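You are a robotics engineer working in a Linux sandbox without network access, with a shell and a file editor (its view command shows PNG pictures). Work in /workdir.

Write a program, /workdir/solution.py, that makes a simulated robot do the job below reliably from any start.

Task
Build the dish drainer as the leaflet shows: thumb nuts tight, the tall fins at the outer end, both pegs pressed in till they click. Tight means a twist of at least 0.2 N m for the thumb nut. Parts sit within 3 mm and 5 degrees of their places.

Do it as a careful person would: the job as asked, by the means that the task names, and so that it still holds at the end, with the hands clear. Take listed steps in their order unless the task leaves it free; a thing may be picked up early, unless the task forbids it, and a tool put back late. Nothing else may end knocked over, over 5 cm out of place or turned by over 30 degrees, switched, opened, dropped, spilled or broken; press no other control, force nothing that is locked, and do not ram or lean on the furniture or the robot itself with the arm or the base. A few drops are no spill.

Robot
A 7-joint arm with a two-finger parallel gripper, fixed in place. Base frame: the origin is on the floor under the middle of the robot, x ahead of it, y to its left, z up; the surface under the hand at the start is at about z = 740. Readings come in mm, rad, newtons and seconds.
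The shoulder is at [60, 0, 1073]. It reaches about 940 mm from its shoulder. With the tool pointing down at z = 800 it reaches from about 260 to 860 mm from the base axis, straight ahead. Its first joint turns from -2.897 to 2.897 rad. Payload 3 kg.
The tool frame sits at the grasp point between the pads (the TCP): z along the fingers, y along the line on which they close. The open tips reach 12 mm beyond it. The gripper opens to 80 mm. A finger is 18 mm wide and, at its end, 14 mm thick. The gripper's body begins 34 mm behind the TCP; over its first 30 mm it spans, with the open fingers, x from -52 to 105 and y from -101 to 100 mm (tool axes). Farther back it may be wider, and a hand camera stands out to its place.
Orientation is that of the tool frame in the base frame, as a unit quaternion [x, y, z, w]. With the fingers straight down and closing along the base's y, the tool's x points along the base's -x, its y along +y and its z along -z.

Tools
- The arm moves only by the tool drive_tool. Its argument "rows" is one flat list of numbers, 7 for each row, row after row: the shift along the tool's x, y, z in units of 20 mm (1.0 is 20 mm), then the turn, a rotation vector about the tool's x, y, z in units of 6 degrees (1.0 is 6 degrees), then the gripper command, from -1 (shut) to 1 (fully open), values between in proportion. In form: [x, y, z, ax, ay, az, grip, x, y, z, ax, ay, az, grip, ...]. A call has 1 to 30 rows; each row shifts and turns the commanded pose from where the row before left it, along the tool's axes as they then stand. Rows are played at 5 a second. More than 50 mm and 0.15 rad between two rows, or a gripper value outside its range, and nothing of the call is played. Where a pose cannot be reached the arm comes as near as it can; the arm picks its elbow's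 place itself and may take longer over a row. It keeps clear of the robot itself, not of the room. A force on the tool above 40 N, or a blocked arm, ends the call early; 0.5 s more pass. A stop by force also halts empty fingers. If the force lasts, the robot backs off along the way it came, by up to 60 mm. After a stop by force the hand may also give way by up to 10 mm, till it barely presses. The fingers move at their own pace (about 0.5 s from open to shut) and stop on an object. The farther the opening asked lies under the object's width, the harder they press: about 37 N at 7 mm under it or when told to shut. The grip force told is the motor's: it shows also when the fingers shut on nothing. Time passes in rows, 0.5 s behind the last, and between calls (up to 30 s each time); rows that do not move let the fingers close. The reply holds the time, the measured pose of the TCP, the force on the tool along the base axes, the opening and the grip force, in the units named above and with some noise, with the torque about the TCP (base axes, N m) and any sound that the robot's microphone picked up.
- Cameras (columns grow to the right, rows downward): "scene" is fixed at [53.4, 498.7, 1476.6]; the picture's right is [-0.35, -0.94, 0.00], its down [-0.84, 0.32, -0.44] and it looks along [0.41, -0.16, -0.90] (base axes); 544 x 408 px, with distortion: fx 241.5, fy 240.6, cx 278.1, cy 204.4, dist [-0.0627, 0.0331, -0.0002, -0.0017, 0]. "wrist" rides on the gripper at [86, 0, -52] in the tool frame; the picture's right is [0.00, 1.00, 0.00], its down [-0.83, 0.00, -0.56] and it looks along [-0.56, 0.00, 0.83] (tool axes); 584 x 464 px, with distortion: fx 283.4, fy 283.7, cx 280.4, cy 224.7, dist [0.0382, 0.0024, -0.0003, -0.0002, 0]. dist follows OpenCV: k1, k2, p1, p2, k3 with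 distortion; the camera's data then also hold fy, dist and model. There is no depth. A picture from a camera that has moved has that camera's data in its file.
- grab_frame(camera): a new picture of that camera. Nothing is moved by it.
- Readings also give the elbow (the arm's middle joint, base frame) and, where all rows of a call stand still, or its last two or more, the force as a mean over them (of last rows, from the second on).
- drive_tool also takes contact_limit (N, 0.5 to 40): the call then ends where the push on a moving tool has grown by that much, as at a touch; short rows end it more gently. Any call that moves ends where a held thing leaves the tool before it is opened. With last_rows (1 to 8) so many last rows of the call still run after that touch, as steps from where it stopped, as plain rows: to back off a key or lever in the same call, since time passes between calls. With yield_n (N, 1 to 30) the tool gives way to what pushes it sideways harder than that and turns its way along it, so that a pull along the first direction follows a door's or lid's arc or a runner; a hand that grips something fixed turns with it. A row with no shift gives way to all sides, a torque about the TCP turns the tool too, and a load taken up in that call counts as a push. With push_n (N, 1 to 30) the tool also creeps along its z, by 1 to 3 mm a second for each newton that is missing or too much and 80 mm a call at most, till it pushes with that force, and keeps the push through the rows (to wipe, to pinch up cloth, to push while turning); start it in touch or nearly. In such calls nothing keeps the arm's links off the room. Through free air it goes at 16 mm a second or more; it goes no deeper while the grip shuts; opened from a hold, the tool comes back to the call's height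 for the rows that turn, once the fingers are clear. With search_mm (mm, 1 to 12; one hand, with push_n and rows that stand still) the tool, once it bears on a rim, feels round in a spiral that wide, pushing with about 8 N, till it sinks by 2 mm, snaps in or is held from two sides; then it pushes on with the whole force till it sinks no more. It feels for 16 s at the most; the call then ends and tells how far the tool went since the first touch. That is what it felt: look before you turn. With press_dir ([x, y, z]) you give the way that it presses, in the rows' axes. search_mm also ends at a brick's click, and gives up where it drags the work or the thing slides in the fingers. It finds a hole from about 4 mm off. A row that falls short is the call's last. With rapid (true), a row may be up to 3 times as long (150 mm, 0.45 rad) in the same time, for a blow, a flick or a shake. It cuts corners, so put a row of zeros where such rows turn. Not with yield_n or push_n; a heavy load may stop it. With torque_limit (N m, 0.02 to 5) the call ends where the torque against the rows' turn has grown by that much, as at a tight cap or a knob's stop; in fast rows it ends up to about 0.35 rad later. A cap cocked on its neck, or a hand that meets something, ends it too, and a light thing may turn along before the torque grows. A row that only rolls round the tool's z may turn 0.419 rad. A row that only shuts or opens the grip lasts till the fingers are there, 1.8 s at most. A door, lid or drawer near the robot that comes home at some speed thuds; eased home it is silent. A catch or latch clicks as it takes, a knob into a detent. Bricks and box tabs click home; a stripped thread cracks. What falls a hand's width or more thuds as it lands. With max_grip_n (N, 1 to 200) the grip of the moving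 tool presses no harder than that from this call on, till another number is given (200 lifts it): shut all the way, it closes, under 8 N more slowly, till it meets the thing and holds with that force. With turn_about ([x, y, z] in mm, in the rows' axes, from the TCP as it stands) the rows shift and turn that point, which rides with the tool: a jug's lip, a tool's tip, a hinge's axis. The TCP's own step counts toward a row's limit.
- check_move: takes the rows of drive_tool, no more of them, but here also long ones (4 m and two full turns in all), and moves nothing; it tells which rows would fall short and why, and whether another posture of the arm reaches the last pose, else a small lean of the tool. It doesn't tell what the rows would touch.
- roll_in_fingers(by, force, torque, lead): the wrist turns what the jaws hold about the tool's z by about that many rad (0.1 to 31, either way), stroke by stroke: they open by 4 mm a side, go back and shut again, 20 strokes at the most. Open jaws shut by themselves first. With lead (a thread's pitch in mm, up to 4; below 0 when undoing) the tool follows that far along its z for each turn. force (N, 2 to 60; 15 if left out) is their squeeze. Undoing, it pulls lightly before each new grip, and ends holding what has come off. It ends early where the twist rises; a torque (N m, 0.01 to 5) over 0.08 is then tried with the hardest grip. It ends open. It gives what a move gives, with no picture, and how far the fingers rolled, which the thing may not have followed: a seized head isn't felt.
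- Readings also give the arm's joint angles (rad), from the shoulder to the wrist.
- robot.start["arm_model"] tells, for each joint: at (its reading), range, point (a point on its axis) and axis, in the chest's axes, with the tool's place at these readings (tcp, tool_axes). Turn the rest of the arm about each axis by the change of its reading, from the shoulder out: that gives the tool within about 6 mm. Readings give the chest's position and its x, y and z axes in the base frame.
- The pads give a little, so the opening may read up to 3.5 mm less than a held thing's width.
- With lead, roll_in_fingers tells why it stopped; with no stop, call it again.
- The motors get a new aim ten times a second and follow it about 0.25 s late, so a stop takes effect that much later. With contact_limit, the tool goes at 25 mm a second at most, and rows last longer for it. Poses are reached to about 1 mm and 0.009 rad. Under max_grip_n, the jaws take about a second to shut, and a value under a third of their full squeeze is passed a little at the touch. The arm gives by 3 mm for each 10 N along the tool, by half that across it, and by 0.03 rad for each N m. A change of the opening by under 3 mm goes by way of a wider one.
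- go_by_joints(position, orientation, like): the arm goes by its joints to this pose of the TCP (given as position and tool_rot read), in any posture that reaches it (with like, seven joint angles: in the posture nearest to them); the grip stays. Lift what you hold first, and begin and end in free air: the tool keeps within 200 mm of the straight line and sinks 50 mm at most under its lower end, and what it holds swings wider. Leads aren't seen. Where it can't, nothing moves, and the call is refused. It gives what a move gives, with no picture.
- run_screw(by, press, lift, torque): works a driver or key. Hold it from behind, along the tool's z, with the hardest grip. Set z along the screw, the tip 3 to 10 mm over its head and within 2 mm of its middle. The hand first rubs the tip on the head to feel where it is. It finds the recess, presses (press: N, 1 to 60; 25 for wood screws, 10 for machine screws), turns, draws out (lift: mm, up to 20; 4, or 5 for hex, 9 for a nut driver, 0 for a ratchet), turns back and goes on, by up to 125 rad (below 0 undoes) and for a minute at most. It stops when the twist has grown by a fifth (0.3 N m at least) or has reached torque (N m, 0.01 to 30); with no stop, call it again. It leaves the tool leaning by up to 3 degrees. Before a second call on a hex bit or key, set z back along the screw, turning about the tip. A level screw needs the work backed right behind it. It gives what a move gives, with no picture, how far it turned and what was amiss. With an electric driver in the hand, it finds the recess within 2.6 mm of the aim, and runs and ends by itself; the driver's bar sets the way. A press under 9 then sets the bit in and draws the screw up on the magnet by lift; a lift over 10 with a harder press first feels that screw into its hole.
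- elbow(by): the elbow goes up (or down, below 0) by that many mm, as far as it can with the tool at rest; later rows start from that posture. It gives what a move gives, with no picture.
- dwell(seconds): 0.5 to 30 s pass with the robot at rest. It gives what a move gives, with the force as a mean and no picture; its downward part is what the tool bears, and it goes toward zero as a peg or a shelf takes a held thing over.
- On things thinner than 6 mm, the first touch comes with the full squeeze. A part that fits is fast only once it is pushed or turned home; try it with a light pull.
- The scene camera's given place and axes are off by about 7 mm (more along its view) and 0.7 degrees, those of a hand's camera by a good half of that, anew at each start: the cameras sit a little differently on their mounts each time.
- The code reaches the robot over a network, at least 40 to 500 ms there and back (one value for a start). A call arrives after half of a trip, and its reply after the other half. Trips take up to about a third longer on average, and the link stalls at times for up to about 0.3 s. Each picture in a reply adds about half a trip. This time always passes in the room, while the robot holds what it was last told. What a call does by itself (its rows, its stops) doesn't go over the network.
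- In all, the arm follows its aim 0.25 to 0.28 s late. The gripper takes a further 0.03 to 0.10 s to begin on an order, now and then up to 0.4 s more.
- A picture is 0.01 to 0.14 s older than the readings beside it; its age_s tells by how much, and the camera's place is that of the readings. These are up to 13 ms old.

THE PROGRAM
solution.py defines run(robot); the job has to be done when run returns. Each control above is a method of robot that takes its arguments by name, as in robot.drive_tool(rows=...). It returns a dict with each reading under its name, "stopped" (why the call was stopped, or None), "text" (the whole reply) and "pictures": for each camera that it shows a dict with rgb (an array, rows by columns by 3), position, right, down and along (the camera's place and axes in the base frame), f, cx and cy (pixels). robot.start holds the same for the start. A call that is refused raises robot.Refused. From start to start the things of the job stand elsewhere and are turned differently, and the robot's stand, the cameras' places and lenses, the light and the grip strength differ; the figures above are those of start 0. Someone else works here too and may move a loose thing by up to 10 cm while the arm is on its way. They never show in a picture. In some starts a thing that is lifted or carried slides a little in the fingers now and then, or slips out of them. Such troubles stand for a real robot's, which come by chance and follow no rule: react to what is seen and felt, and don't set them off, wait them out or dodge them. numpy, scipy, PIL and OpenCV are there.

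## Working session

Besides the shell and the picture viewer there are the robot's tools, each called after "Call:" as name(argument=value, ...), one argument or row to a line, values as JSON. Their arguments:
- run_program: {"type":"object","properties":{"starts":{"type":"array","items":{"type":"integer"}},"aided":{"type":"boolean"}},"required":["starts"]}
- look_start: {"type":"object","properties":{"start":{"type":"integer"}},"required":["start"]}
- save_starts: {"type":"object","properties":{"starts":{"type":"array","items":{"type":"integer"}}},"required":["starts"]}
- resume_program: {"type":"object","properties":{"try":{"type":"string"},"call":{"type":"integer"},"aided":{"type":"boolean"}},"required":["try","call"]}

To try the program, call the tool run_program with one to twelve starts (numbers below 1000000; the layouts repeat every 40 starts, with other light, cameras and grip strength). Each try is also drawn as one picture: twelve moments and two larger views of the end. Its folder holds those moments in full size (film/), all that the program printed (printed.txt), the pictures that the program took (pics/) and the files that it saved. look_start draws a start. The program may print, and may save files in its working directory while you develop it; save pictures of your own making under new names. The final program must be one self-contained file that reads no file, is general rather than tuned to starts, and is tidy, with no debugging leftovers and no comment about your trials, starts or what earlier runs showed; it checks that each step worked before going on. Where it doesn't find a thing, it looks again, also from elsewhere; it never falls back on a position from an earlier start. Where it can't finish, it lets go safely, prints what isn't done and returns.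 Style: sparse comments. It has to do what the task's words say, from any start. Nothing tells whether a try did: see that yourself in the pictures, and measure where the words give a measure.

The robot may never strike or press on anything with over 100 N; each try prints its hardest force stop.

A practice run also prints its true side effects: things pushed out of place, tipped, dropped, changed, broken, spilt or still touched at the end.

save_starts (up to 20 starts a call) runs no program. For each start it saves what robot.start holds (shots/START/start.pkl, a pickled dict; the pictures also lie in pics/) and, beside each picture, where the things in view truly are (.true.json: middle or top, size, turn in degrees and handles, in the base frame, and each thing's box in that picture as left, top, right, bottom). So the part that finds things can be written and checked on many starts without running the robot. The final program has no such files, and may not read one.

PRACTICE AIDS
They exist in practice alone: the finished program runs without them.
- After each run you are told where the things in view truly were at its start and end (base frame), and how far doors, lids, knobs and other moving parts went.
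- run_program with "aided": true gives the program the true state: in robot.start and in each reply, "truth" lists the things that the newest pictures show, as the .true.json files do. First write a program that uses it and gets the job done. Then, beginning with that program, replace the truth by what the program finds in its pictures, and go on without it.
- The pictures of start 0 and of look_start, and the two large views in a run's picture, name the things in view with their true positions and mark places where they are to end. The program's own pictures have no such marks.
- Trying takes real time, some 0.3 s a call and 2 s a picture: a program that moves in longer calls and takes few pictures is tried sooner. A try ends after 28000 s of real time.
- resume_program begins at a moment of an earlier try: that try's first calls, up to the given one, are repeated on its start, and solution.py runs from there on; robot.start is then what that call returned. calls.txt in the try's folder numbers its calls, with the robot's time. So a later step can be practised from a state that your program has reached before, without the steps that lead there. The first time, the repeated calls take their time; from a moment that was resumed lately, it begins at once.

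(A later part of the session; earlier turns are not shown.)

```bash
cd /workdir; cat src/c_view.py src/d_scene.py
```

```text
def misfit(part, pose):
    """How far a part is from a pose, as a share of what is allowed."""
    turns = np.array([untwist(inv(pose @ twin) @ part.pose)[3:] for twin in twins(part.kind)])
    turn = norm(turns[:, :2] if part.kind in ROUND else turns, axis=1).min()
    return max(norm(part.middle - carry(pose, part.shape.middle)) / 3, turn / 5)


def ramp(value, low, high):
    return np.clip((value - low) / (high - low), 0, 1)


def sample(image, pixels, how=cv2.INTER_LINEAR):
    flat = pixels.reshape(-1, 2).astype(np.float32)
    grid = np.resize(flat, (len(flat) // 1024 + 1, 1024, 2))
    values = cv2.remap(image, grid, None, how, borderMode=cv2.BORDER_REPLICATE)
    depth = image.shape[2:]
    return values.reshape(-1, *depth)[:len(flat)].reshape(pixels.shape[:-1] + depth)


def edge_field(image, blur, strong):
    """Edge strength, up to one, along twice the edge's angle; clutter then sums to nothing."""
    image = cv2.GaussianBlur(image, (0, 0), 0.8)
    dx, dy = (cv2.Sobel(image, cv2.CV_32F, i, 1 - i) / 8 for i in (1, 0))
    field = np.dstack([(dx * dx - dy * dy).sum(2), 2 * (dx * dy).sum(2)])
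    field /= (dx * dx + dy * dy).sum(2)[..., None] + strong ** 2
    return cv2.GaussianBlur(field, (0, 0), blur)


def doubled(normals):
    return np.stack([normals[..., 0] ** 2 - normals[..., 1] ** 2,
                     2 * normals[..., 0] * normals[..., 1]], -1)


# The last rows of a wrist picture may show the gripper's body.
BODY_ROWS = 40


class View:
    """One wrist picture, with the poses of the tool, the fingers and what they carry."""

    def __init__(self, picture, width):
        axes = np.column_stack([picture[key] for key in ('right', 'down', 'along')])
        camera = rigid(Rotation.from_matrix(axes).as_matrix(), picture['position'])
        self.tool = camera @ inv(CAMERA_MOUNT)
        self.focus = np.array([picture['f'], picture.get('fy', picture['f'])])
        self.centre = np.array([picture['cx'], picture['cy']])
        self.lens = picture.get('dist', np.zeros(5))
        self.rgb = np.asarray(picture['rgb'], np.float32)[..., :3]
        self.size = np.array(self.rgb.shape[1::-1])
        self.smooth = cv2.GaussianBlur(255 * (self.rgb / 255) ** 1.6, (0, 0), 0.7)
        self.field = edge_field(self.rgb, 1.2, 5.0)
        self.fingers, self.carried = finger_shape(width), {}

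    def pixels(self, points):
        x, y = np.moveaxis(points[..., :2] / np.maximum(points[..., 2:], 1), -1, 0)
        k1, k2, p1, p2, k3 = self.lens
        r = np.minimum(x * x + y * y, 4)
        gain = 1 + r * (k1 + r * (k2 + r * k3))
        return self.centre + self.focus * np.stack(
            [x * gain + 2 * p1 * x * y + p2 * (r + 2 * x * x),
             y * gain + 2 * p2 * x * y + p1 * (r + 2 * y * y)], -1)

    def covers(self, points):
        pixels = self.pixels(points)
        inside = (pixels > 4) & (pixels < self.size - (5, BODY_ROWS))
        return inside.all(-1) & (points[..., 2] > 20)

    def free(self, mount):
        """A mask of the picture without its border and the fingers."""
        mask = np.zeros(self.size[::-1], np.float32)
        mask[5:-BODY_ROWS, 5:-5] = 1
        pixels = self.pixels(carry(inv(mount), self.fingers.skin)).clip(-2000, 2000)
        for finger in np.split(pixels.astype(np.int32), 2):
            cv2.fillConvexPoly(mask, cv2.convexHull(finger), 0)
        return cv2.erode(mask, np.ones((7, 7), np.uint8))

    def nearest_edges(self, pixels, normals, reach):
        """How far along each normal the likeliest edge lies, and how strong it is."""
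        steps = np.arange(-reach - 1.5, reach + 1.51, 0.5)
        lines = pixels[:, None] + steps[:, None] * normals[:, None]
        sideways = (normals[:, ::-1] * (-1, 1))[:, None]
        profile = sum(sample(self.smooth, lines + k * sideways, cv2.INTER_CUBIC) for k in (-1, 0, 1))
        slope = norm(profile[:, 4:] - profile[:, :-4], axis=2) / 6
        before, here, after, steps = slope[:, :-2], slope[:, 1:-1], slope[:, 2:], steps[3:-3]
        merit = np.sqrt(here) * np.exp(-(steps / reach) ** 2) * (here >= before) * (here > after)
        best = np.arange(len(pixels)), merit.argmax(1)
        bend = np.minimum(before[best] - 2 * here[best] + after[best], -1e-6)
        found = merit[best] > 0
        offsets = steps[best[1]] + 0.25 * (before[best] - after[best]) / bend * found
        return offsets, here[best] * found


ON_TABLE = np.array([10.0, 10.0, 0.2, 0.05, 0.05, 8.0])
# Ways to slip in the fingers: the sag, the spans to search, the play of the fit, and a penalty.
SLIPS = ((0, (0, 0, 0), (0.4, 0.4, 0.6), 0.0), (0, (0, 0, 0), (2, 2, 3), 0.05),
         (7, (0, 7, 0), (0.4, 2, 0.6), 0.1), (0, (0, 0, 30), (0.4, 0.4, 3), 0.08),
         (0, (10, 12, 14), (2, 2, 3), 0.17))


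class Scene:
    """The parts as far as they are known, and the means to measure them in pictures."""

    def __init__(self):
        self.parts = []
        self.mount = CAMERA_MOUNT.copy()
        self.table, self.border = TABLE, None
        self.tint = np.ones(3)

    def of(self, kind):
        return [part for part in self.parts if part.kind == kind]

    def loose(self, kind):
        return [part for part in self.of(kind) if part.seat is None]

    def lacks(self, kind):
        return len(self.of(kind)) < STOCK[kind]

    def balance(self, views):
        """Takes the grey table top as the neutral colour."""
        rgb = np.vstack([view.rgb[view.size[1] // 3::4, ::4].reshape(-1, 3) for view in views])
        grey = (np.ptp(rgb, axis=1) < 0.25 * rgb.max(1)) & (abs(rgb.mean(1) - 90) < 45)
        self.tint = np.median(rgb[grey] / rgb[grey].mean(1, keepdims=True), axis=0)

    def shade(self, rgb, colour):
        """How much like the named colour these pixels are, from 0 to 1."""
        red, green, blue = np.moveaxis(rgb / self.tint.astype(np.float32) + 3, -1, 0)
        warmth = (red - blue) / (red + blue)
        wood, teal = ramp(warmth, 0.16, 0.25), ramp((green - red) / (green + red), 0.06, 0.14)
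        if colour in ('wood', 'teal'):
            return wood if colour == 'wood' else teal
        return (1 - wood) * (1 - teal) * (ramp(green, 110, 145) if colour == 'pale'
                                          else ramp(warmth, 0.09, 0.05))

    def in_sight(self, points, view, own=None):
        camera = view.tool @ self.mount
        seen = view.covers(carry(inv(camera), points))
        screens = [(view.fingers, view.tool, 1.5)]
        screens += [(part.shape, view.carried.get(part, part.pose), 0.3)
                    for part in self.parts if part is not own]
        screens += [(own.shape, own.pose, -0.3)] if own else []
        for shape, pose, grow in screens:
            if seen.any():
                back = inv(pose)
                seen[seen] = ~shape.hides(carry(back, points[seen]), carry(back, camera[:3, 3]), grow)
        return seen

    def outline(self, part, view):
        """The part's visible edge points: in the room, in the picture, and their normals there."""
        camera = view.tool @ self.mount
        points, tangents = part.shape.edges(carry(inv(part.pose), camera[:3, 3]))
        points, tangents = carry(part.pose, points), tangents @ part.pose[:3, :3].T
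        local = carry(inv(camera), points)
        pixels = view.pixels(local)
        along = view.pixels(local + 0.5 * tangents @ camera[:3, :3]) - pixels
        length = norm(along, axis=1)
        keep = self.in_sight(points, view, part) & (length * local[:, 2] > 0.12 * view.focus[0])
        return points[keep], pixels[keep], along[keep, ::-1] * (-1, 1) / length[keep, None]

    def search(self, part, views, pivot, spans, count=9):
        """Moves the part to the best of a grid of poses around the pivot."""
        grid = np.array(list(itertools.product(
            *[np.linspace(-span, span, count) if span else [0.0] for span in spans])))
        turns = Rotation.from_rotvec(grid[:, 3:], degrees=True).as_matrix()
        merit = np.zeros(len(grid))
        for view in views:
            points, _, normals = self.outline(part, view)
            skip = len(points) // 150 + 1
            moved = carry(inv(pivot), points[::skip]) @ turns.transpose(0, 2, 1) + grid[:, None, :3]
            pixels = view.pixels(carry(inv(view.tool @ self.mount) @ pivot, moved))
            merit += skip * (sample(view.field, pixels) * doubled(normals[::skip])).sum((1, 2))
        best = grid[np.argmax(merit - 1e-3 * norm(grid, axis=1))]
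        part.pose = pivot @ twist(best) @ inv(pivot) @ part.pose

    def fit(self, part, views, pivot, spread, reaches=(4, 3, 2, 2), calibrate=False):
        """Draws the model onto the edges in the pictures; may correct the camera's mount too."""
        first, mount = part.pose, self.mount
        stiffness = 1 / np.r_[spread, [10, 10, 10, 1, 1, 1] if calibrate else [1e-4] * 6] ** 2
        change = np.zeros(12)
        for reach in reaches:
            slopes, misses, weights = [np.zeros((0, 12))], [[]], [[]]
            for view in views:
                points, pixels, normals = self.outline(part, view)
                if not len(points):
                    continue
                offsets, strength = view.nearest_edges(pixels, normals, reach)
                camera = view.tool @ self.mount
                local = carry(inv(camera), points)
                pull = np.column_stack([((view.pixels(local + 0.1 * axis) - pixels) * normals).sum(1)
                                        for axis in np.eye(3)]) / 0.1
                push = pull @ camera[:3, :3].T @ pivot[:3, :3]
                lever = carry(inv(pivot), points) - change[:3]
                slopes.append(np.c_[push, np.radians(np.cross(lever, push)),
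                                    -pull, -np.radians(np.cross(local, pull))])
                misses.append(offsets)
                weights.append(ramp(strength, 2, 12))
            slopes, misses, weights = map(np.concatenate, (slopes, misses, weights))
            step = np.zeros(12)
            for width in np.geomspace(reach, max(0.5, reach / 5), 10):
                trust = weights / (1 + ((slopes @ step - misses) / width) ** 2) ** 2
                step = np.linalg.solve(slopes.T @ (slopes * trust[:, None]) + np.diag(stiffness),
                                       slopes.T @ (trust * misses) - stiffness * change)
            change += step
            part.pose = pivot @ twist(change[:6]) @ inv(pivot) @ first
            self.mount = mount @ twist(change[6:])

    def support(self, part, views):
        """The share of the part's visible edge points that the pictures bear out, and their number."""
        hits = total = 0
        for view in views:
            _, pixels, normals = self.outline(part, view)
            if len(pixels):
                offsets, strength = view.nearest_edges(pixels, normals, 2)
                aligned = (sample(view.field, pixels) * doubled(normals)).sum(1) > 0.05
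                hits += np.sum((abs(offsets) < 1.3) & (strength > 2.5) & aligned)
                total += len(pixels)
        return hits / max(total, 1), total

    def hue(self, part, views):
        """How far the part's visible surface has the colours it should have, from 0 to 1."""
        shape, skip = part.shape, len(part.shape.skin) // 300 + 1
        paint, inner = shape.paint[::skip], shape.inner[::skip]
        shades = {colour: [] for colour in set(paint) - {'any'}}
        for view in views:
            seen = self.in_sight(part.skin[::skip], view, part)
            rgb = sample(view.rgb, view.pixels(carry(inv(view.tool @ self.mount) @ part.pose, inner)))
            for colour, found in shades.items():
                found.extend(self.shade(rgb[seen & (paint == colour)], colour))
        weights = [min(len(found), 20) + 1e-6 for found in shades.values()]
        return np.average([np.mean(found or 0) for found in shades.values()], weights=weights)

    def likeness(self, part, views):
        share, count = self.support(part, views)
        return share * ramp(self.hue(part, views), 0.15, 0.6) * ramp(count, 0, 16)

    def best_views(self, part, views, count=4):
        def worth(view):
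            distance = norm((view.tool @ self.mount)[:3, 3] - part.middle)
            return len(self.outline(part, view)[0]) / distance
        return sorted(views, key=worth, reverse=True)[:count]

    def settle(self, part, views, span=6.0, turn=3.0):
        """Fits a part that is roughly placed on level ground, and tells how well it is seen."""
        views = self.best_views(part, views)
        pivot = frame(*part.middle)
        self.search(part, views, pivot, (span, span, 0, 0, 0, turn * (part.kind not in ROUND)))
        self.fit(part, views, pivot, ON_TABLE * (1, 1, 1, 1, 1, 0.01 if part.kind in ROUND else 1))
        return self.likeness(part, views)

    def refine(self, part, views):
        """Fits a part that is known well; it is moved to other edges only for a clearly better match."""
        start, trials = part.pose, []
        for span, penalty in ((0, 0.0), (4, 0.05)):
            part.pose = start
            trials.append((self.settle(part, views, span, span / 2) - penalty, part.pose))
        if part.kind in SLOTTED and start[2, 2] > 0.9:
            part.pose, sideways = start, 16.0 * (part.kind == 'peg')
            self.search(part, views, start, (0, 0, 0, sideways, 16, 0), 25)
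            self.fit(part, views, start, (1, 1, 0.3, 0.1 + sideways / 4, 4, 0.5))
            trials.append((self.likeness(part, views) - 0.12, part.pose))
        likeness, part.pose = max(trials, key=lambda trial: trial[0])
        return likeness

    def fit_seated(self, part, views, seat):
        """Fits a part that should be in its seat, where a fin may have stuck leaning."""
        part.pose, fin = seat, part.kind in FIN_HEIGHTS
        self.fit(part, views, seat, (1, 1, 1, 0.3, 3 if fin else 0.3, 0.3), (6, 4, 3, 2))
        trials = [(self.likeness(part, views), part.pose)]
        if fin:
            part.pose, pivot = seat @ frame(z=3), seat @ frame(z=19)
            self.search(part, views, pivot, (0, 0, 3, 0, 12, 0), 13)
            self.fit(part, views, pivot, (0.6, 1, 1, 0.3, 2, 0.3))
            trials.append((self.likeness(part, views) - 0.03, part.pose))
        likeness, part.pose = max(trials, key=lambda trial: trial[0])
        return likeness

    def fit_held(self, part, view):
        """Fits a part in the fingers; the simplest slip that explains the picture is preferred."""
        start, tool, trials = part.pose, view.tool, []
        plumb = tool @ frame(pitch=heading(-tool[2, 2::-2]))
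        for sag, (x, z, swing), (loose_x, loose_z, loose_swing), penalty in SLIPS:
            part.pose = shifted(start, sag * plumb[:3, 2])
            self.search(part, [view], plumb, (x, 0, z, 0, swing, 0), 21 if x else 41)
            self.fit(part, [view], plumb, (loose_x, 0.15, loose_z, 0.2, loose_swing, 0.2))
            trials.append((self.support(part, [view])[0] - penalty, part.pose))
        _, part.pose = max(trials, key=lambda trial: trial[0])
        note('  in hand', ' '.join('%.2f' % t[0] for t in trials), untwist(inv(tool) @ part.pose @ inv(start) @ tool).round(1))  #dbg

    def overlaps(self, part):
        points = carry(part.pose, part.shape.inner[::3])
        inside = np.zeros(len(points), bool)
        for other in self.parts:
            local = carry(inv(other.pose), points)
            for planes in other.shape.solids:
                inside |= (local @ planes[:, :3].T + planes[:, 3]).max(1) < 0.5
        return inside.mean() > 0.2

    def is_reversed(self, holder, views):
        """Whether the holder's ends are mixed up: the open one shows light and shade, the base is plain."""
        votes = 0.0
        for view, (z, sign) in itertools.product(views, ((83, -1), (-1, 1))):
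            points = carry(holder.pose, [(x, y, z) for x in range(-40, 41, 5) for y in range(-20, 21, 5)])
            camera, seen = view.tool @ self.mount, self.in_sight(points, view, holder)
            if seen.mean() > 0.3:
                grey = sample(view.rgb, view.pixels(carry(inv(camera), points[seen]))).mean(1)
                facing = abs(unit(camera[:3, 3] - points.mean(0)) @ holder.pose[:3, 2])
                votes += sign * facing * np.clip(grey.std() / grey.mean() - 0.12, -0.1, 0.1)
        return votes > 0
```

```bash
cd /workdir; cat src/e_find.py src/e_later.py src/f_arm.py
```

```text
LIKE = 0.4


def loaded_rack():
    """The shape by which the rack is first spotted from above."""
    shape = Shape('wood')
    shape.block(-110, 110, -68, 68, 0, 8)
    for x, side, height in itertools.product(RACK_SLOTS, (-5, 5), FIN_HEIGHTS.values()):
        shape.line((x + side, -25, height + 7), (x + side, 25, height + 7))
    return shape


def plan_of(shape, rest):
    """Layers of level edges with their normals, and points inside and just outside the outline."""
    eye = carry(inv(rest), 5000 * UP)
    points, tangents = shape.edges(eye)
    seen = ~shape.hides(points + 1.5 * eye / norm(eye), eye, 0.6)
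    points, tangents = carry(rest, points), tangents @ rest[:3, :3].T
    seen &= abs(tangents[:, 2]) < 0.25
    layers, total = [], seen.sum()
    while seen.any():
        layer = seen & (points[:, 2] > points[seen, 2].max() - 5)
        if layer.sum() > 0.2 * total:
            layers.append((points[layer, 2].mean(), points[layer, :2], tangents[layer, 1::-1] * (-1, 1)))
        seen &= ~layer
    flat = carry(rest, shape.skin)[:, :2]
    hull = cv2.convexHull(flat.astype(np.float32))
    spans = [spaced(low - 9, high + 9, 2.5) for low, high in zip(flat.min(0), flat.max(0))]
    grid = np.array(list(itertools.product(*spans)))
    depth = np.array([cv2.pointPolygonTest(hull, tuple(point), True) for point in grid])
    return layers, grid[(depth > 1) & (depth < 25)], grid[(depth < -3) & (depth > -9)]


def level_map(scene, views, grid, height, colour, blur):
    """Edges and colour on a level plane, averaged over the views."""
    points = np.dstack([grid, np.full(grid.shape[:2], height)])
    total, weight = np.zeros((*grid.shape[:2], 3), np.float32), np.full(grid.shape[:2], 0.4)
    for view in views:
        local = carry(inv(view.tool @ scene.mount), points).astype(np.float32)
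        pixels = view.pixels(local).astype(np.float32)
        rgb = cv2.remap(view.rgb, pixels, None, cv2.INTER_LINEAR, borderMode=cv2.BORDER_REPLICATE)
        free = cv2.remap(view.free(scene.mount), pixels, None, cv2.INTER_NEAREST)
        free *= (local[..., 2] > 20) * np.minimum(1, 450 / norm(local, axis=2)) ** 2
        total += np.dstack([edge_field(rgb, blur, 6.0), scene.shade(rgb, colour)]) * free[..., None]
        weight += free
    return (total / weight[..., None]).astype(np.float32)


def likely_places(scene, views, kind, centre, reach):
    """Poses within reach of the centre at which such a part may lie, the likeliest first."""
    shape, rest = loaded_rack() if kind == 'rack' else SHAPES[kind], resting(kind)
    layers, inside, outside = plan_of(shape, rest)
    radius = norm(outside, axis=1).max()
    cell = max(2.5, radius / 45)
    half, size = int(radius / cell) + 2, int(reach / cell)
    steps = cell * np.arange(-size - half, size + half + 1)
    grid = np.dstack(np.meshgrid(centre[0] + steps, centre[1] + steps))
    maps = [level_map(scene, views, grid, scene.table + z, shape.colour, 0.8) for z, _, _ in layers]
    count = sum(len(points) for _, points, _ in layers)
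    best, turns = np.full((2 * size + 1,) * 2, -9.0), np.zeros((2 * size + 1,) * 2)
    even = np.allclose(inside.mean(0), 0, atol=2) and kind not in ('slab', 'stand')
    for yaw in [0] if kind in ROUND else np.arange(0, 180 if even else 360, min(10, 100 * cell / radius)):
        turn = frame(yaw=yaw)[:2, :2].T

        def cells(points):
            return tuple(np.round(points @ turn / cell + half).astype(int).T[::-1])

        merit = 0
        for (_, points, normals), image in zip(layers, maps):
            kernel = np.zeros((2 * half + 1, 2 * half + 1, 3), np.float32)
            np.add.at(kernel[..., :2], cells(points), 2 * doubled(normals @ turn) / count)
            if image is maps[-1] and shape.colour != 'grey':
                np.add.at(kernel[..., 2], cells(inside), 1 / len(inside))
                np.add.at(kernel[..., 2], cells(outside), -0.8 / len(outside))
            merit = merit + cv2.matchTemplate(image, kernel, cv2.TM_CCORR)
        turns[merit > best] = yaw
        best = np.maximum(best, merit)
    while best.max() > 0.12:
        row, column = map(int, np.unravel_index(best.argmax(), best.shape))
        yield frame(*grid[row + half, column + half], scene.table, turns[row, column]) @ rest, best.max()
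        cv2.circle(best, (column, row), int(14 / cell) + 1, -9.0, -1)


def spot(scene, views, kind, centre, reach):
    """Adds missing parts of a kind that lie within reach of the centre to the scene."""
    def keep(likeness, part, enough):
        if scene.lacks(kind) and likeness > enough and not scene.overlaps(part):
            scene.parts.append(part)
            note('  found', kind, part.middle, '%.2f' % likeness)  #dbg
            return True
        return False

    doubtful = []
    for pose, _ in itertools.islice(likely_places(scene, views, kind, centre, reach), 40):
        part = Part(kind, pose)
        if not scene.overlaps(part):
            likeness = scene.settle(part, views)
            if not keep(likeness, part, 0.7):
                doubtful.append((likeness, part))
        if not scene.lacks(kind) or len(doubtful) == 5:
            break
    for likeness, part in sorted(doubtful, key=lambda pair: -pair[0]):
        keep(likeness, part, LIKE)


def spot_slab(scene, views):
    """Finds the slab roughly; it is checked in one picture, as the camera is not calibrated yet."""
    best, most = None, LIKE
    places = likely_places(scene, views, 'slab', (350, 200), 700)
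    for (pose, _), yaw in itertools.product(itertools.islice(places, 2), (0, 180)):
        slab = Part('slab', pose @ frame(yaw=yaw))
        view = scene.best_views(slab, views, 1)
        scene.search(slab, view, slab.pose, (12, 12, 9, 0, 0, 2), 7)
        scene.fit(slab, view, slab.pose, (10, 10, 10, 0.7, 0.7, 3), (5, 4, 3, 2))
        likeness = scene.likeness(slab, view)
        if likeness > most:
            best, most = Part('slab', frame(*slab.pose[:2, 3], pose[2, 3], heading(slab.pose[:3, 0]))), likeness
    return best


def calibrate(scene, slab, views):
    """Measures the slab together with how the camera really sits on its mount."""
    start, trials = slab.pose, []
    for depth in (0, -7, 7):
        slab.pose, scene.mount = start, CAMERA_MOUNT @ frame(z=depth)
        for reaches, height in (((12, 10, 8, 6, 4), 0.1), ((6, 4, 3, 2, 2), 5)):
            scene.fit(slab, views, slab.pose, (10, 10, height, 0.01, 0.01, 5), reaches, calibrate=True)
        trials.append((scene.likeness(slab, views), slab.pose, scene.mount))
    likeness, slab.pose, scene.mount = max(trials, key=lambda trial: trial[0])
    scene.table = slab.pose[2, 3] - SLAB_THICKNESS
    return likeness


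def spot_leaflet(scene, views, slab):
    """Finds the leaflet, which leans back somewhere beyond the slab."""
    out = slab.pose[:3, 1] * np.sign(slab.pose[:2, 1] @ slab.pose[:2, 3])
    base = frame(*slab.middle[:2], scene.table, heading(out))
    poses = np.array([base @ frame(x, y, 0, yaw) for x, y, yaw in itertools.product(
        range(84, 270, 8), range(-240, 241, 12), range(-24, 25, 3))])
    merit = np.zeros(len(poses))
    for margin in (-7, 7):
        edge = 211 + margin
        points = carry(LEAFLET, [(0, y, -margin) for y in spaced(-200, 200, 50)]
                       + [(0, y, z) for y in (-edge, edge) for z in spaced(10, 200, 40)])
        points = points @ poses[:, :3, :3].transpose(0, 2, 1) + poses[:, None, :3, 3]
        for view in views:
            local = carry(inv(view.tool @ scene.mount), points)
            free = view.free(scene.mount) * (scene.shade(view.rgb, 'pale') - 0.5)
            merit -= margin * (sample(free, view.pixels(local)) * (local[..., 2] > 20)).sum(1)
    leaflet = Part('leaflet', poses[merit.argmax()])
    scene.settle(leaflet, views, 10)
    return leaflet


def spot_fins(scene, views, centre, reach):
    """Finds the rack, and tells the fins in its slots by their height."""
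    for pose, _ in itertools.islice(likely_places(scene, views, 'rack', centre, reach), 4):
        rack = Part('rack', pose)
        if scene.overlaps(rack):
            continue
        close = scene.best_views(rack, views, 6)
        fins = [Part('short fin', pose @ frame(x, 0, 8)) for x in RACK_SLOTS]
        scene.parts += [rack] + fins
        for span in (8, 2):
            seen = []
            for fin, x in zip(fins, RACK_SLOTS):
                trials = []
                for kind in FIN_HEIGHTS:
                    fin.kind, fin.shape, fin.pose = kind, SHAPES[kind], rack.pose @ frame(x, 0, 8)
                    trials.append((scene.settle(fin, close, span, span / 4), kind, fin.pose))
                likeness, fin.kind, fin.pose = max(trials, key=lambda trial: trial[0])
                fin.shape = SHAPES[fin.kind]
                if likeness > 0.55:
                    seen.append((fin, untwist(inv(rack.pose) @ fin.pose @ frame(-x, 0, -8))))
            if seen:
                rack.pose = rack.pose @ twist(np.median([offset for _, offset in seen], axis=0))
        del scene.parts[-7:]
        note('  rack', rack.middle, [fin.kind[0] for fin, _ in seen])  #dbg
        if seen or scene.settle(rack, close) > 0.7:
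            scene.parts += [rack] + [fin for fin, _ in seen]
            return


def fill_stand(scene, views, stand, ways_round):
    """Finds the missing parts that are in the stand, which also tell which way round it is."""
    known, start, trials = scene.parts, stand.pose, []
    for yaw in ways_round:
        scene.parts, stand.pose, merit = list(known), start @ frame(yaw=yaw), 0.0
        for kind, x, z in STAND_SLOTS:
            part = Part(kind, stand.pose @ frame(x, 0, z))
            if scene.lacks(kind) and all(norm((other.pose - part.pose)[:3, 3]) > 8 for other in scene.of(kind)):
                likeness = scene.refine(part, scene.best_views(part, views))
                note('  slot', kind, part.middle, part.pose[2, :3] * 10, '%.2f' % likeness)  #dbg
                if likeness > 0.5:
                    scene.parts.append(part)
                    merit += likeness
        trials.append((merit + scene.likeness(stand, scene.best_views(stand, views)), stand.pose, scene.parts))
    _, stand.pose, scene.parts = max(trials, key=lambda trial: trial[0])


def is_gone(scene, part, views):
    """Whether the pictures show the part's place well, and the part is not there."""
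    views = scene.best_views(part, views, 2)
    if max(scene.in_sight(part.skin[::3], view, part).mean() for view in views) < 0.15:
        return False
    pose = part.pose
    if scene.likeness(part, views) > 0.45:
        return False
    likeness = scene.refine(part, views)
    if likeness < 0.6:
        part.pose = pose
    return likeness < 0.4


def take_stock(scene, views, centre, reach):
    """Looks for the parts that are missing from the scene."""
    if scene.lacks('rack'):
        spot_fins(scene, views, centre, reach)
    ways_round = (0, 180) if scene.lacks('stand') else (0,)
    if scene.lacks('stand'):
        spot(scene, views, 'stand', centre, reach)
    for stand in scene.of('stand'):
        fill_stand(scene, views, stand, ways_round)
    for kind in ('holder', 'rail', 'nut'):
        if scene.lacks(kind):
            spot(scene, views, kind, centre, reach)




class Clues:
    """The edges and the colours in some pictures that the known parts do not account for."""

    def __init__(self, scene, views, colours):
        self.views, self.cameras, self.maps = views, [], []
        for view in views:
            camera, free = inv(view.tool @ scene.mount), view.free(scene.mount)
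            edges, fresh = free.copy(), {colour: np.ones_like(free) for colour in colours}
            for part in scene.parts:
                for pixel in scene.outline(part, view)[1]:
                    cv2.circle(edges, tuple(map(round, pixel)), 3, 0, -1)
                skin = carry(camera, part.skin)
                hull = view.pixels(skin[view.covers(skin)]).astype(np.int32)
                for colour in colours:
                    if len(hull) and (part.shape.colour == colour or part.kind == 'leaflet'):
                        cv2.fillConvexPoly(fresh[colour], cv2.convexHull(hull), 0.7)
            shades = [(scene.shade(view.rgb, colour) * fresh[colour] - 0.5) * free for colour in colours]
            self.maps.append(np.dstack([view.field * edges[..., None], *shades]).astype(np.float32))
            self.cameras.append(camera.astype(np.float32))

    def match(self, poses, marks, blur):
        """How well the marks of a part fit in each of the poses."""
        points, tangents, layers = np.float32(marks[:, :3].T), np.float32(marks[:, 3:6].T), marks[:, 6]
        painted, merit = np.flatnonzero(layers), np.zeros(len(poses))
        for view, camera, image in zip(self.views, self.cameras, self.maps):
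            image = cv2.GaussianBlur(image, (0, 0), blur)
            image[..., :2] *= np.hypot(blur, 1.8) / 2
            for first in range(0, len(poses), 2000):
                local = camera @ np.float32(poses[first:first + 2000])
                at, way = local[:, :3, :3] @ points + local[:, :3, 3:], local[:, :3, :3] @ tangents
                found = sample(image, view.pixels(at.transpose(0, 2, 1)))
                dx, dy = (way[:, i] - at[:, i] * way[:, 2] / np.maximum(at[:, 2], 1) for i in (0, 1))
                edge = found[..., 0] * (dy * dy - dx * dx) - found[..., 1] * 2 * dx * dy
                edge = np.minimum(edge / (dx * dx + dy * dy + 0.1), 0.8)[:, layers == 0]
                colour = found[:, painted, layers[painted].astype(int)]
                merit[first:first + 2000] += edge.mean(1) + 0.5 * colour.mean(1)
        return merit / len(self.views)


def marks_of(shape, rest, colours, random):
    """Points that show from above, each with the direction of its edge or the layer of its colour."""
    eye = carry(inv(rest), 5000 * UP)
    groups = [(*shape.edges(eye), 0, 44)]
    for layer, colour in enumerate(colours, 2):
        points = shape.skin[shape.paint == colour]
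        groups.append((points, 0 * points, layer, 14))
    marks = []
    for points, tangents, layer, count in groups:
        seen = ~shape.hides(points + 1.5 * unit(eye), eye, -0.3) & (abs(tangents @ rest[2, :3]) < 0.9)
        marks.append(random.permutation(np.c_[points, tangents, np.full(len(points), layer)][seen])[:count])
    return np.vstack(marks)


def twists(sixes):
    poses = np.tile(np.eye(4), (len(sixes), 1, 1))
    poses[:, :3, :3] = Rotation.from_rotvec(sixes[:, 3:], degrees=True).as_matrix()
    poses[:, :3, 3] = sixes[:, :3]
    return poses


def scatter(scene, shape, rest, centre, reach, random):
    """Random poses around the centre in which a part lies on the table or on other things."""
    count = int(np.clip(3 * reach ** 2, 12000, 120000))
    lean = random.normal(0, 18, (count, 2)) * (random.random((count, 1)) < 0.6)
    place = centre[:2] + random.uniform(-reach, reach, (count, 2))
    poses = (twists(np.c_[place, np.zeros((count, 3)), random.uniform(0, 360, count)])
             @ twists(np.c_[np.zeros((count, 3)), lean, np.zeros(count)]) @ rest)
    ground = np.full((400, 400), scene.table)

    def cells(points):
        return tuple(np.moveaxis(((points[..., :2] - centre[:2]) / 5 + 200).astype(int).clip(0, 399), -1, 0))

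    for part in scene.parts:
        np.maximum.at(ground, cells(part.skin), part.skin[:, 2])
    points = random.permutation(shape.skin)[:40] @ poses[:, :3, :3].transpose(0, 2, 1) + poses[:, None, :3, 3]
    lifts = np.sort(ground[cells(points)] - points[..., 2], axis=1)
    poses[:, 2, 3] += lifts[np.arange(count), random.choice([-1, -1, -3, -10], count)].clip(
        scene.table - points[..., 2].min(1))
    return poses


def unlike(poses, merit, shape, count):
    """The best poses, at most one of each bunch of similar ones."""
    order = np.argsort(-merit)[:50 * count]
    middles = poses[order, :3, :3] @ shape.middle + poses[order, :3, 3]
    keys = np.c_[middles[:, :2] / 16, 1.4 * poses[order, :3, 2]].round()
    return poses[order[np.sort(np.unique(keys, axis=0, return_index=True)[1])[:count]]]


def climb(clues, poses, shape, marks, random):
    """Improves each pose by ever smaller random changes; returns the poses and their merits."""
    middle = frame(*shape.middle)
    levers = [norm(np.cross(marks[:, :3] - middle[:3, 3], axis), axis=1).mean() for axis in np.eye(3)]
    scale = np.r_[1, 1, 1, np.minimum(np.degrees(1 / np.array(levers)), 3)]
    for size in np.geomspace(5, 0.7, 16):
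        changes = random.normal(0, size, (len(poses), 28, 6)) * (random.random((len(poses), 28, 6)) < 0.5)
        changes[:, 0] = 0
        moves = middle @ twists(changes.reshape(-1, 6) * scale) @ inv(middle)
        trials = np.repeat(poses, 28, axis=0) @ moves
        merit = clues.match(trials, marks, size).reshape(-1, 28)
        poses = trials[28 * np.arange(len(poses)) + merit.argmax(1)]
    return poses, merit.max(1)


def straighten(scene, part):
    """Levels a part that all but lies flat, and turns a round one so that its y axis is level."""
    axis = part.pose[:3, 2]
    if part.kind in ROUND:
        level = unit(cross(UP, axis + 1e-6))
        part.pose = rigid(np.c_[cross(level, axis), level, axis], part.pose[:3, 3])
    up = part.pose[2, :3] * (abs(part.pose[2, :3]) == abs(part.pose[2, :3]).max())
    up = part.pose[:3, :3] @ unit(up)
    pivot = frame(*part.middle)
    pose = pivot @ twist(np.r_[0, 0, 0, unit(cross(up, UP)) * angle(up, UP)]) @ inv(pivot) @ part.pose
    skin = carry(pose, part.shape.skin)
    if norm(skin - part.skin, axis=1).max() < 1.8:
        height = skin[:, 2].min() - scene.table
        part.pose = shifted(pose, -height * (height < 2.5) * UP)


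def spot_fallen(scene, views, kind, centre, reach):
    """The best match for a part that may lie anyhow, and how well it is seen."""
    shape, random = SHAPES[kind], np.random.default_rng(len(views) + reach)
    colours = sorted(set(shape.paint) - {'any'})
    clues = Clues(scene, views, colours)
    best, most = (None, 0.0), 0.0
    for pitch, roll in RESTS[kind]:
        if min(pitch, roll) < 0:
            continue
        rest = resting(kind, pitch, roll)
        marks = marks_of(shape, rest, colours, random)
        poses = scatter(scene, shape, rest, centre, reach, random)
        poses = unlike(poses, clues.match(poses, marks, 5.0), shape, 100)
        for pose in unlike(*climb(clues, poses, shape, marks, random), shape, 5):
            part = Part(kind, pose)
            scene.fit(part, views, frame(*part.middle), (4, 4, 4, 6, 6, 6), (5, 4, 3, 2, 2))
            if part.skin[:, 2].min() < scene.table - 4 or scene.overlaps(part):
                continue
            if kind == 'holder' and scene.is_reversed(part, views):
                part.pose = part.pose @ frame(z=82, roll=180)
            likeness = scene.likeness(part, views)
            merit = likeness * (0.3 + clues.match(part.pose[None], marks, 1.5)[0])
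            note('   guess', kind, pitch, roll, part.middle.round(), part.pose[2, :3].round(2) * 10, '%.2f %.2f' % (likeness, merit)) if 'V' in globals() else 0  #dbg
            if merit > most:
                best, most = (part, likeness), merit
    if best[0]:
        straighten(scene, best[0])
        note('  fallen', kind, best[0].middle.round(), 'up', best[0].pose[2, :3].round(2) * 10, '%.2f %.2f' % (best[1], most))  #dbg
    return best


# The least and the most of the arm's stretch, the wrist's bend and the last joint's turn.
ARM_LIMITS = np.array([(215.0, -30.0, -113.0), (716.0, 173.0, 200.0)])
ARM_MARGINS = np.array([(10.0, 5.0, 13.0), (5.0, 8.0, 25.0)])


def to_polar(tool):
    """Azimuth, radius, height, turn of the wrist, and the tool's lean on two axes."""
    out = tool[:3, 3] - SHOULDER
    axes = (frame(yaw=-heading(out)) @ tool @ HAND_DOWN)[:3, :3]
    lean = np.cross(UP, axes[:, 2])
    lean *= angle(UP, axes[:, 2]) / max(norm(lean), 1e-9)
    turn = heading(Rotation.from_rotvec(-lean, degrees=True).apply(axes[:, 0]))
    return np.array([heading(out), norm(out[:2]), tool[2, 3], (turn + 135) % 360 - 135, *lean[:2]])


def from_polar(azimuth, radius, height, turn, side=0.0, inward=0.0):
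    return (frame(*SHOULDER[:2], yaw=azimuth) @ twist([radius, 0, height, side, inward, 0])
            @ frame(yaw=turn) @ HAND_DOWN)


def posture(tool, margin=1.0):
    """The elbow, the two wrist joints and the last joint's turn for this pose; None if out of reach."""
    fingers = tool[:3, 2]
    hub = tool[:3, 3] - 207 * fingers - SHOULDER
    left = unit(cross(UP, hub))
    out = unit(cross(fingers, left))
    for _ in range(3):
        wrist = hub - 88 * out
        span, left = np.clip(norm(wrist), 200, 718), unit(cross(UP, wrist))
        along = (326.6 ** 2 - 392.8 ** 2 + span ** 2) / (2 * span)
        elbow = unit(wrist) * along + cross(unit(wrist), left) * np.sqrt(326.6 ** 2 - along ** 2)
        forearm = unit(wrist - elbow + 0.215 * cross(left, wrist - elbow))
        hinge = cross(forearm, fingers)
        hinge = hinge * (1 if hinge @ left > -0.25 * norm(hinge) else -1) + 0.1 * left
        out = unit(cross(fingers, hinge))
    bend = np.degrees(np.arctan2(forearm @ out, forearm @ fingers))
    turn = np.degrees(np.arctan2(-tool[:3, 0] @ cross(out, fingers), -tool[:3, 0] @ out))
    state = np.array([norm(wrist), bend, (turn + 135) % 360 - 135])
    if (state < ARM_LIMITS[0] + margin * ARM_MARGINS[0]).any() or (state > ARM_LIMITS[1] - margin * ARM_MARGINS[1]).any():
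        return None
    return SHOULDER + elbow, SHOULDER + wrist, SHOULDER + hub, state[2]


def unwound(tool):
    """The polar form of a pose, with the turn counted the way the last joint goes."""
    polar, joints = to_polar(tool), posture(tool, -1.0)
    if joints:
        polar[3] += 360 * round((joints[3] - polar[3]) / 360)
    return polar


class Arm:
    """Moves the tool through poses given in the frame in which the pictures are measured."""

    def __init__(self, robot):
        self.robot, self.heard = robot, ''
        self.read(robot.start)
        self.see(robot.start)
        self.aim, self.doubt, self.opening = self.pose, 1.0, self.width

    def read(self, reply):
        self.reading = rigid(Rotation.from_quat(reply['tool_rot']).as_matrix(), reply['position'])
        self.force, self.torque = np.array(reply['force']), np.array(reply['torque'])
        self.width, self.stopped = reply['grip_width'], reply.get('stopped')
        self.heard += str(reply.get('heard') or '')

    def see(self, reply):
        view = View(reply['pictures']['wrist'], self.width)
        self.bias = view.tool[:3, 3] - self.reading[:3, 3]
        return view

    def look(self):
        return self.see(self.robot.grab_frame(camera='wrist'))

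    @property
    def pose(self):
        return shifted(self.reading, self.bias)

    def play(self, rows, **options):
        grip = float(np.clip(self.opening / 40 - 1, -1, 1))
        for first in range(0, len(rows), 30):
            flat = [float(value) for row in rows[first:first + 30] for value in (*row, grip)]
            self.read(self.robot.drive_tool(rows=flat, **options))
            if self.stopped and "row's line" in self.stopped:
                self.aim = shifted(self.aim, UP * (self.pose[2, 3] - self.aim[2, 3]))
                return False
            if self.stopped or 'push_n' in options:
                self.aim = self.pose
                return not self.stopped
        # Each stop scatters a little, so the commanded pose is estimated from several of them.
        steps = 20 * norm(np.array(rows)[:, :3], axis=1)
        self.doubt += (0.003 * steps.sum()) ** 2 + 0.02
        if steps.any() and norm(self.force) < 2.5:
            gain = self.doubt / (self.doubt + 0.36 + (0.035 * steps.max()) ** 2)
            error = np.clip(untwist(inv(self.aim) @ self.pose), -4, 4)
            self.aim = self.aim @ twist(error * np.repeat([gain, 0.15], 3))
            self.doubt *= 1 - gain
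        return True

    def go(self, *poses, step=45.0, turn=8.0, still=0, **options):
        """Goes through the poses in straight lines; False if the move was stopped."""
        rows = []
        for pose in poses:
            way = untwist(inv(self.aim) @ pose)
            count = int(max(1, np.ceil(norm(way[:3]) / step), np.ceil(norm(way[3:]) / turn)))
            for i in range(count):
                shift = Rotation.from_rotvec(-way[3:] * i / count, degrees=True).apply(way[:3])
                rows.append(np.r_[shift / 20, way[3:] / 6] / count)
            self.aim = pose
        return self.play(rows + [np.zeros(6)] * still, **options)

    def rise(self, by, **options):
        return self.go(shifted(self.aim, by * UP), **options)

    def roll(self, by, step, sink=0.0, **options):
        count = int(np.ceil(abs(by) / step)) or 1
        self.aim = self.aim @ frame(z=sink, yaw=by)
        row = np.array([0, 0, sink / 20, 0, 0, by / 6]) / count
        return self.play([row] * count, **options)

    def jaws(self, opening, squeeze=200):
        self.opening = opening
        self.play([np.zeros(6)], max_grip_n=squeeze)


def looking_at(point, bearing, slant, distance):
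    """The pose of the tool from which the camera sees the point, clear of the fingers."""
    tool = frame(yaw=bearing, pitch=34 - slant) @ HAND_DOWN
    camera = tool @ CAMERA_MOUNT
    return shifted(tool, point - distance * (camera[:3, 2] - 0.15 * camera[:3, 1]) - camera[:3, 3])
```

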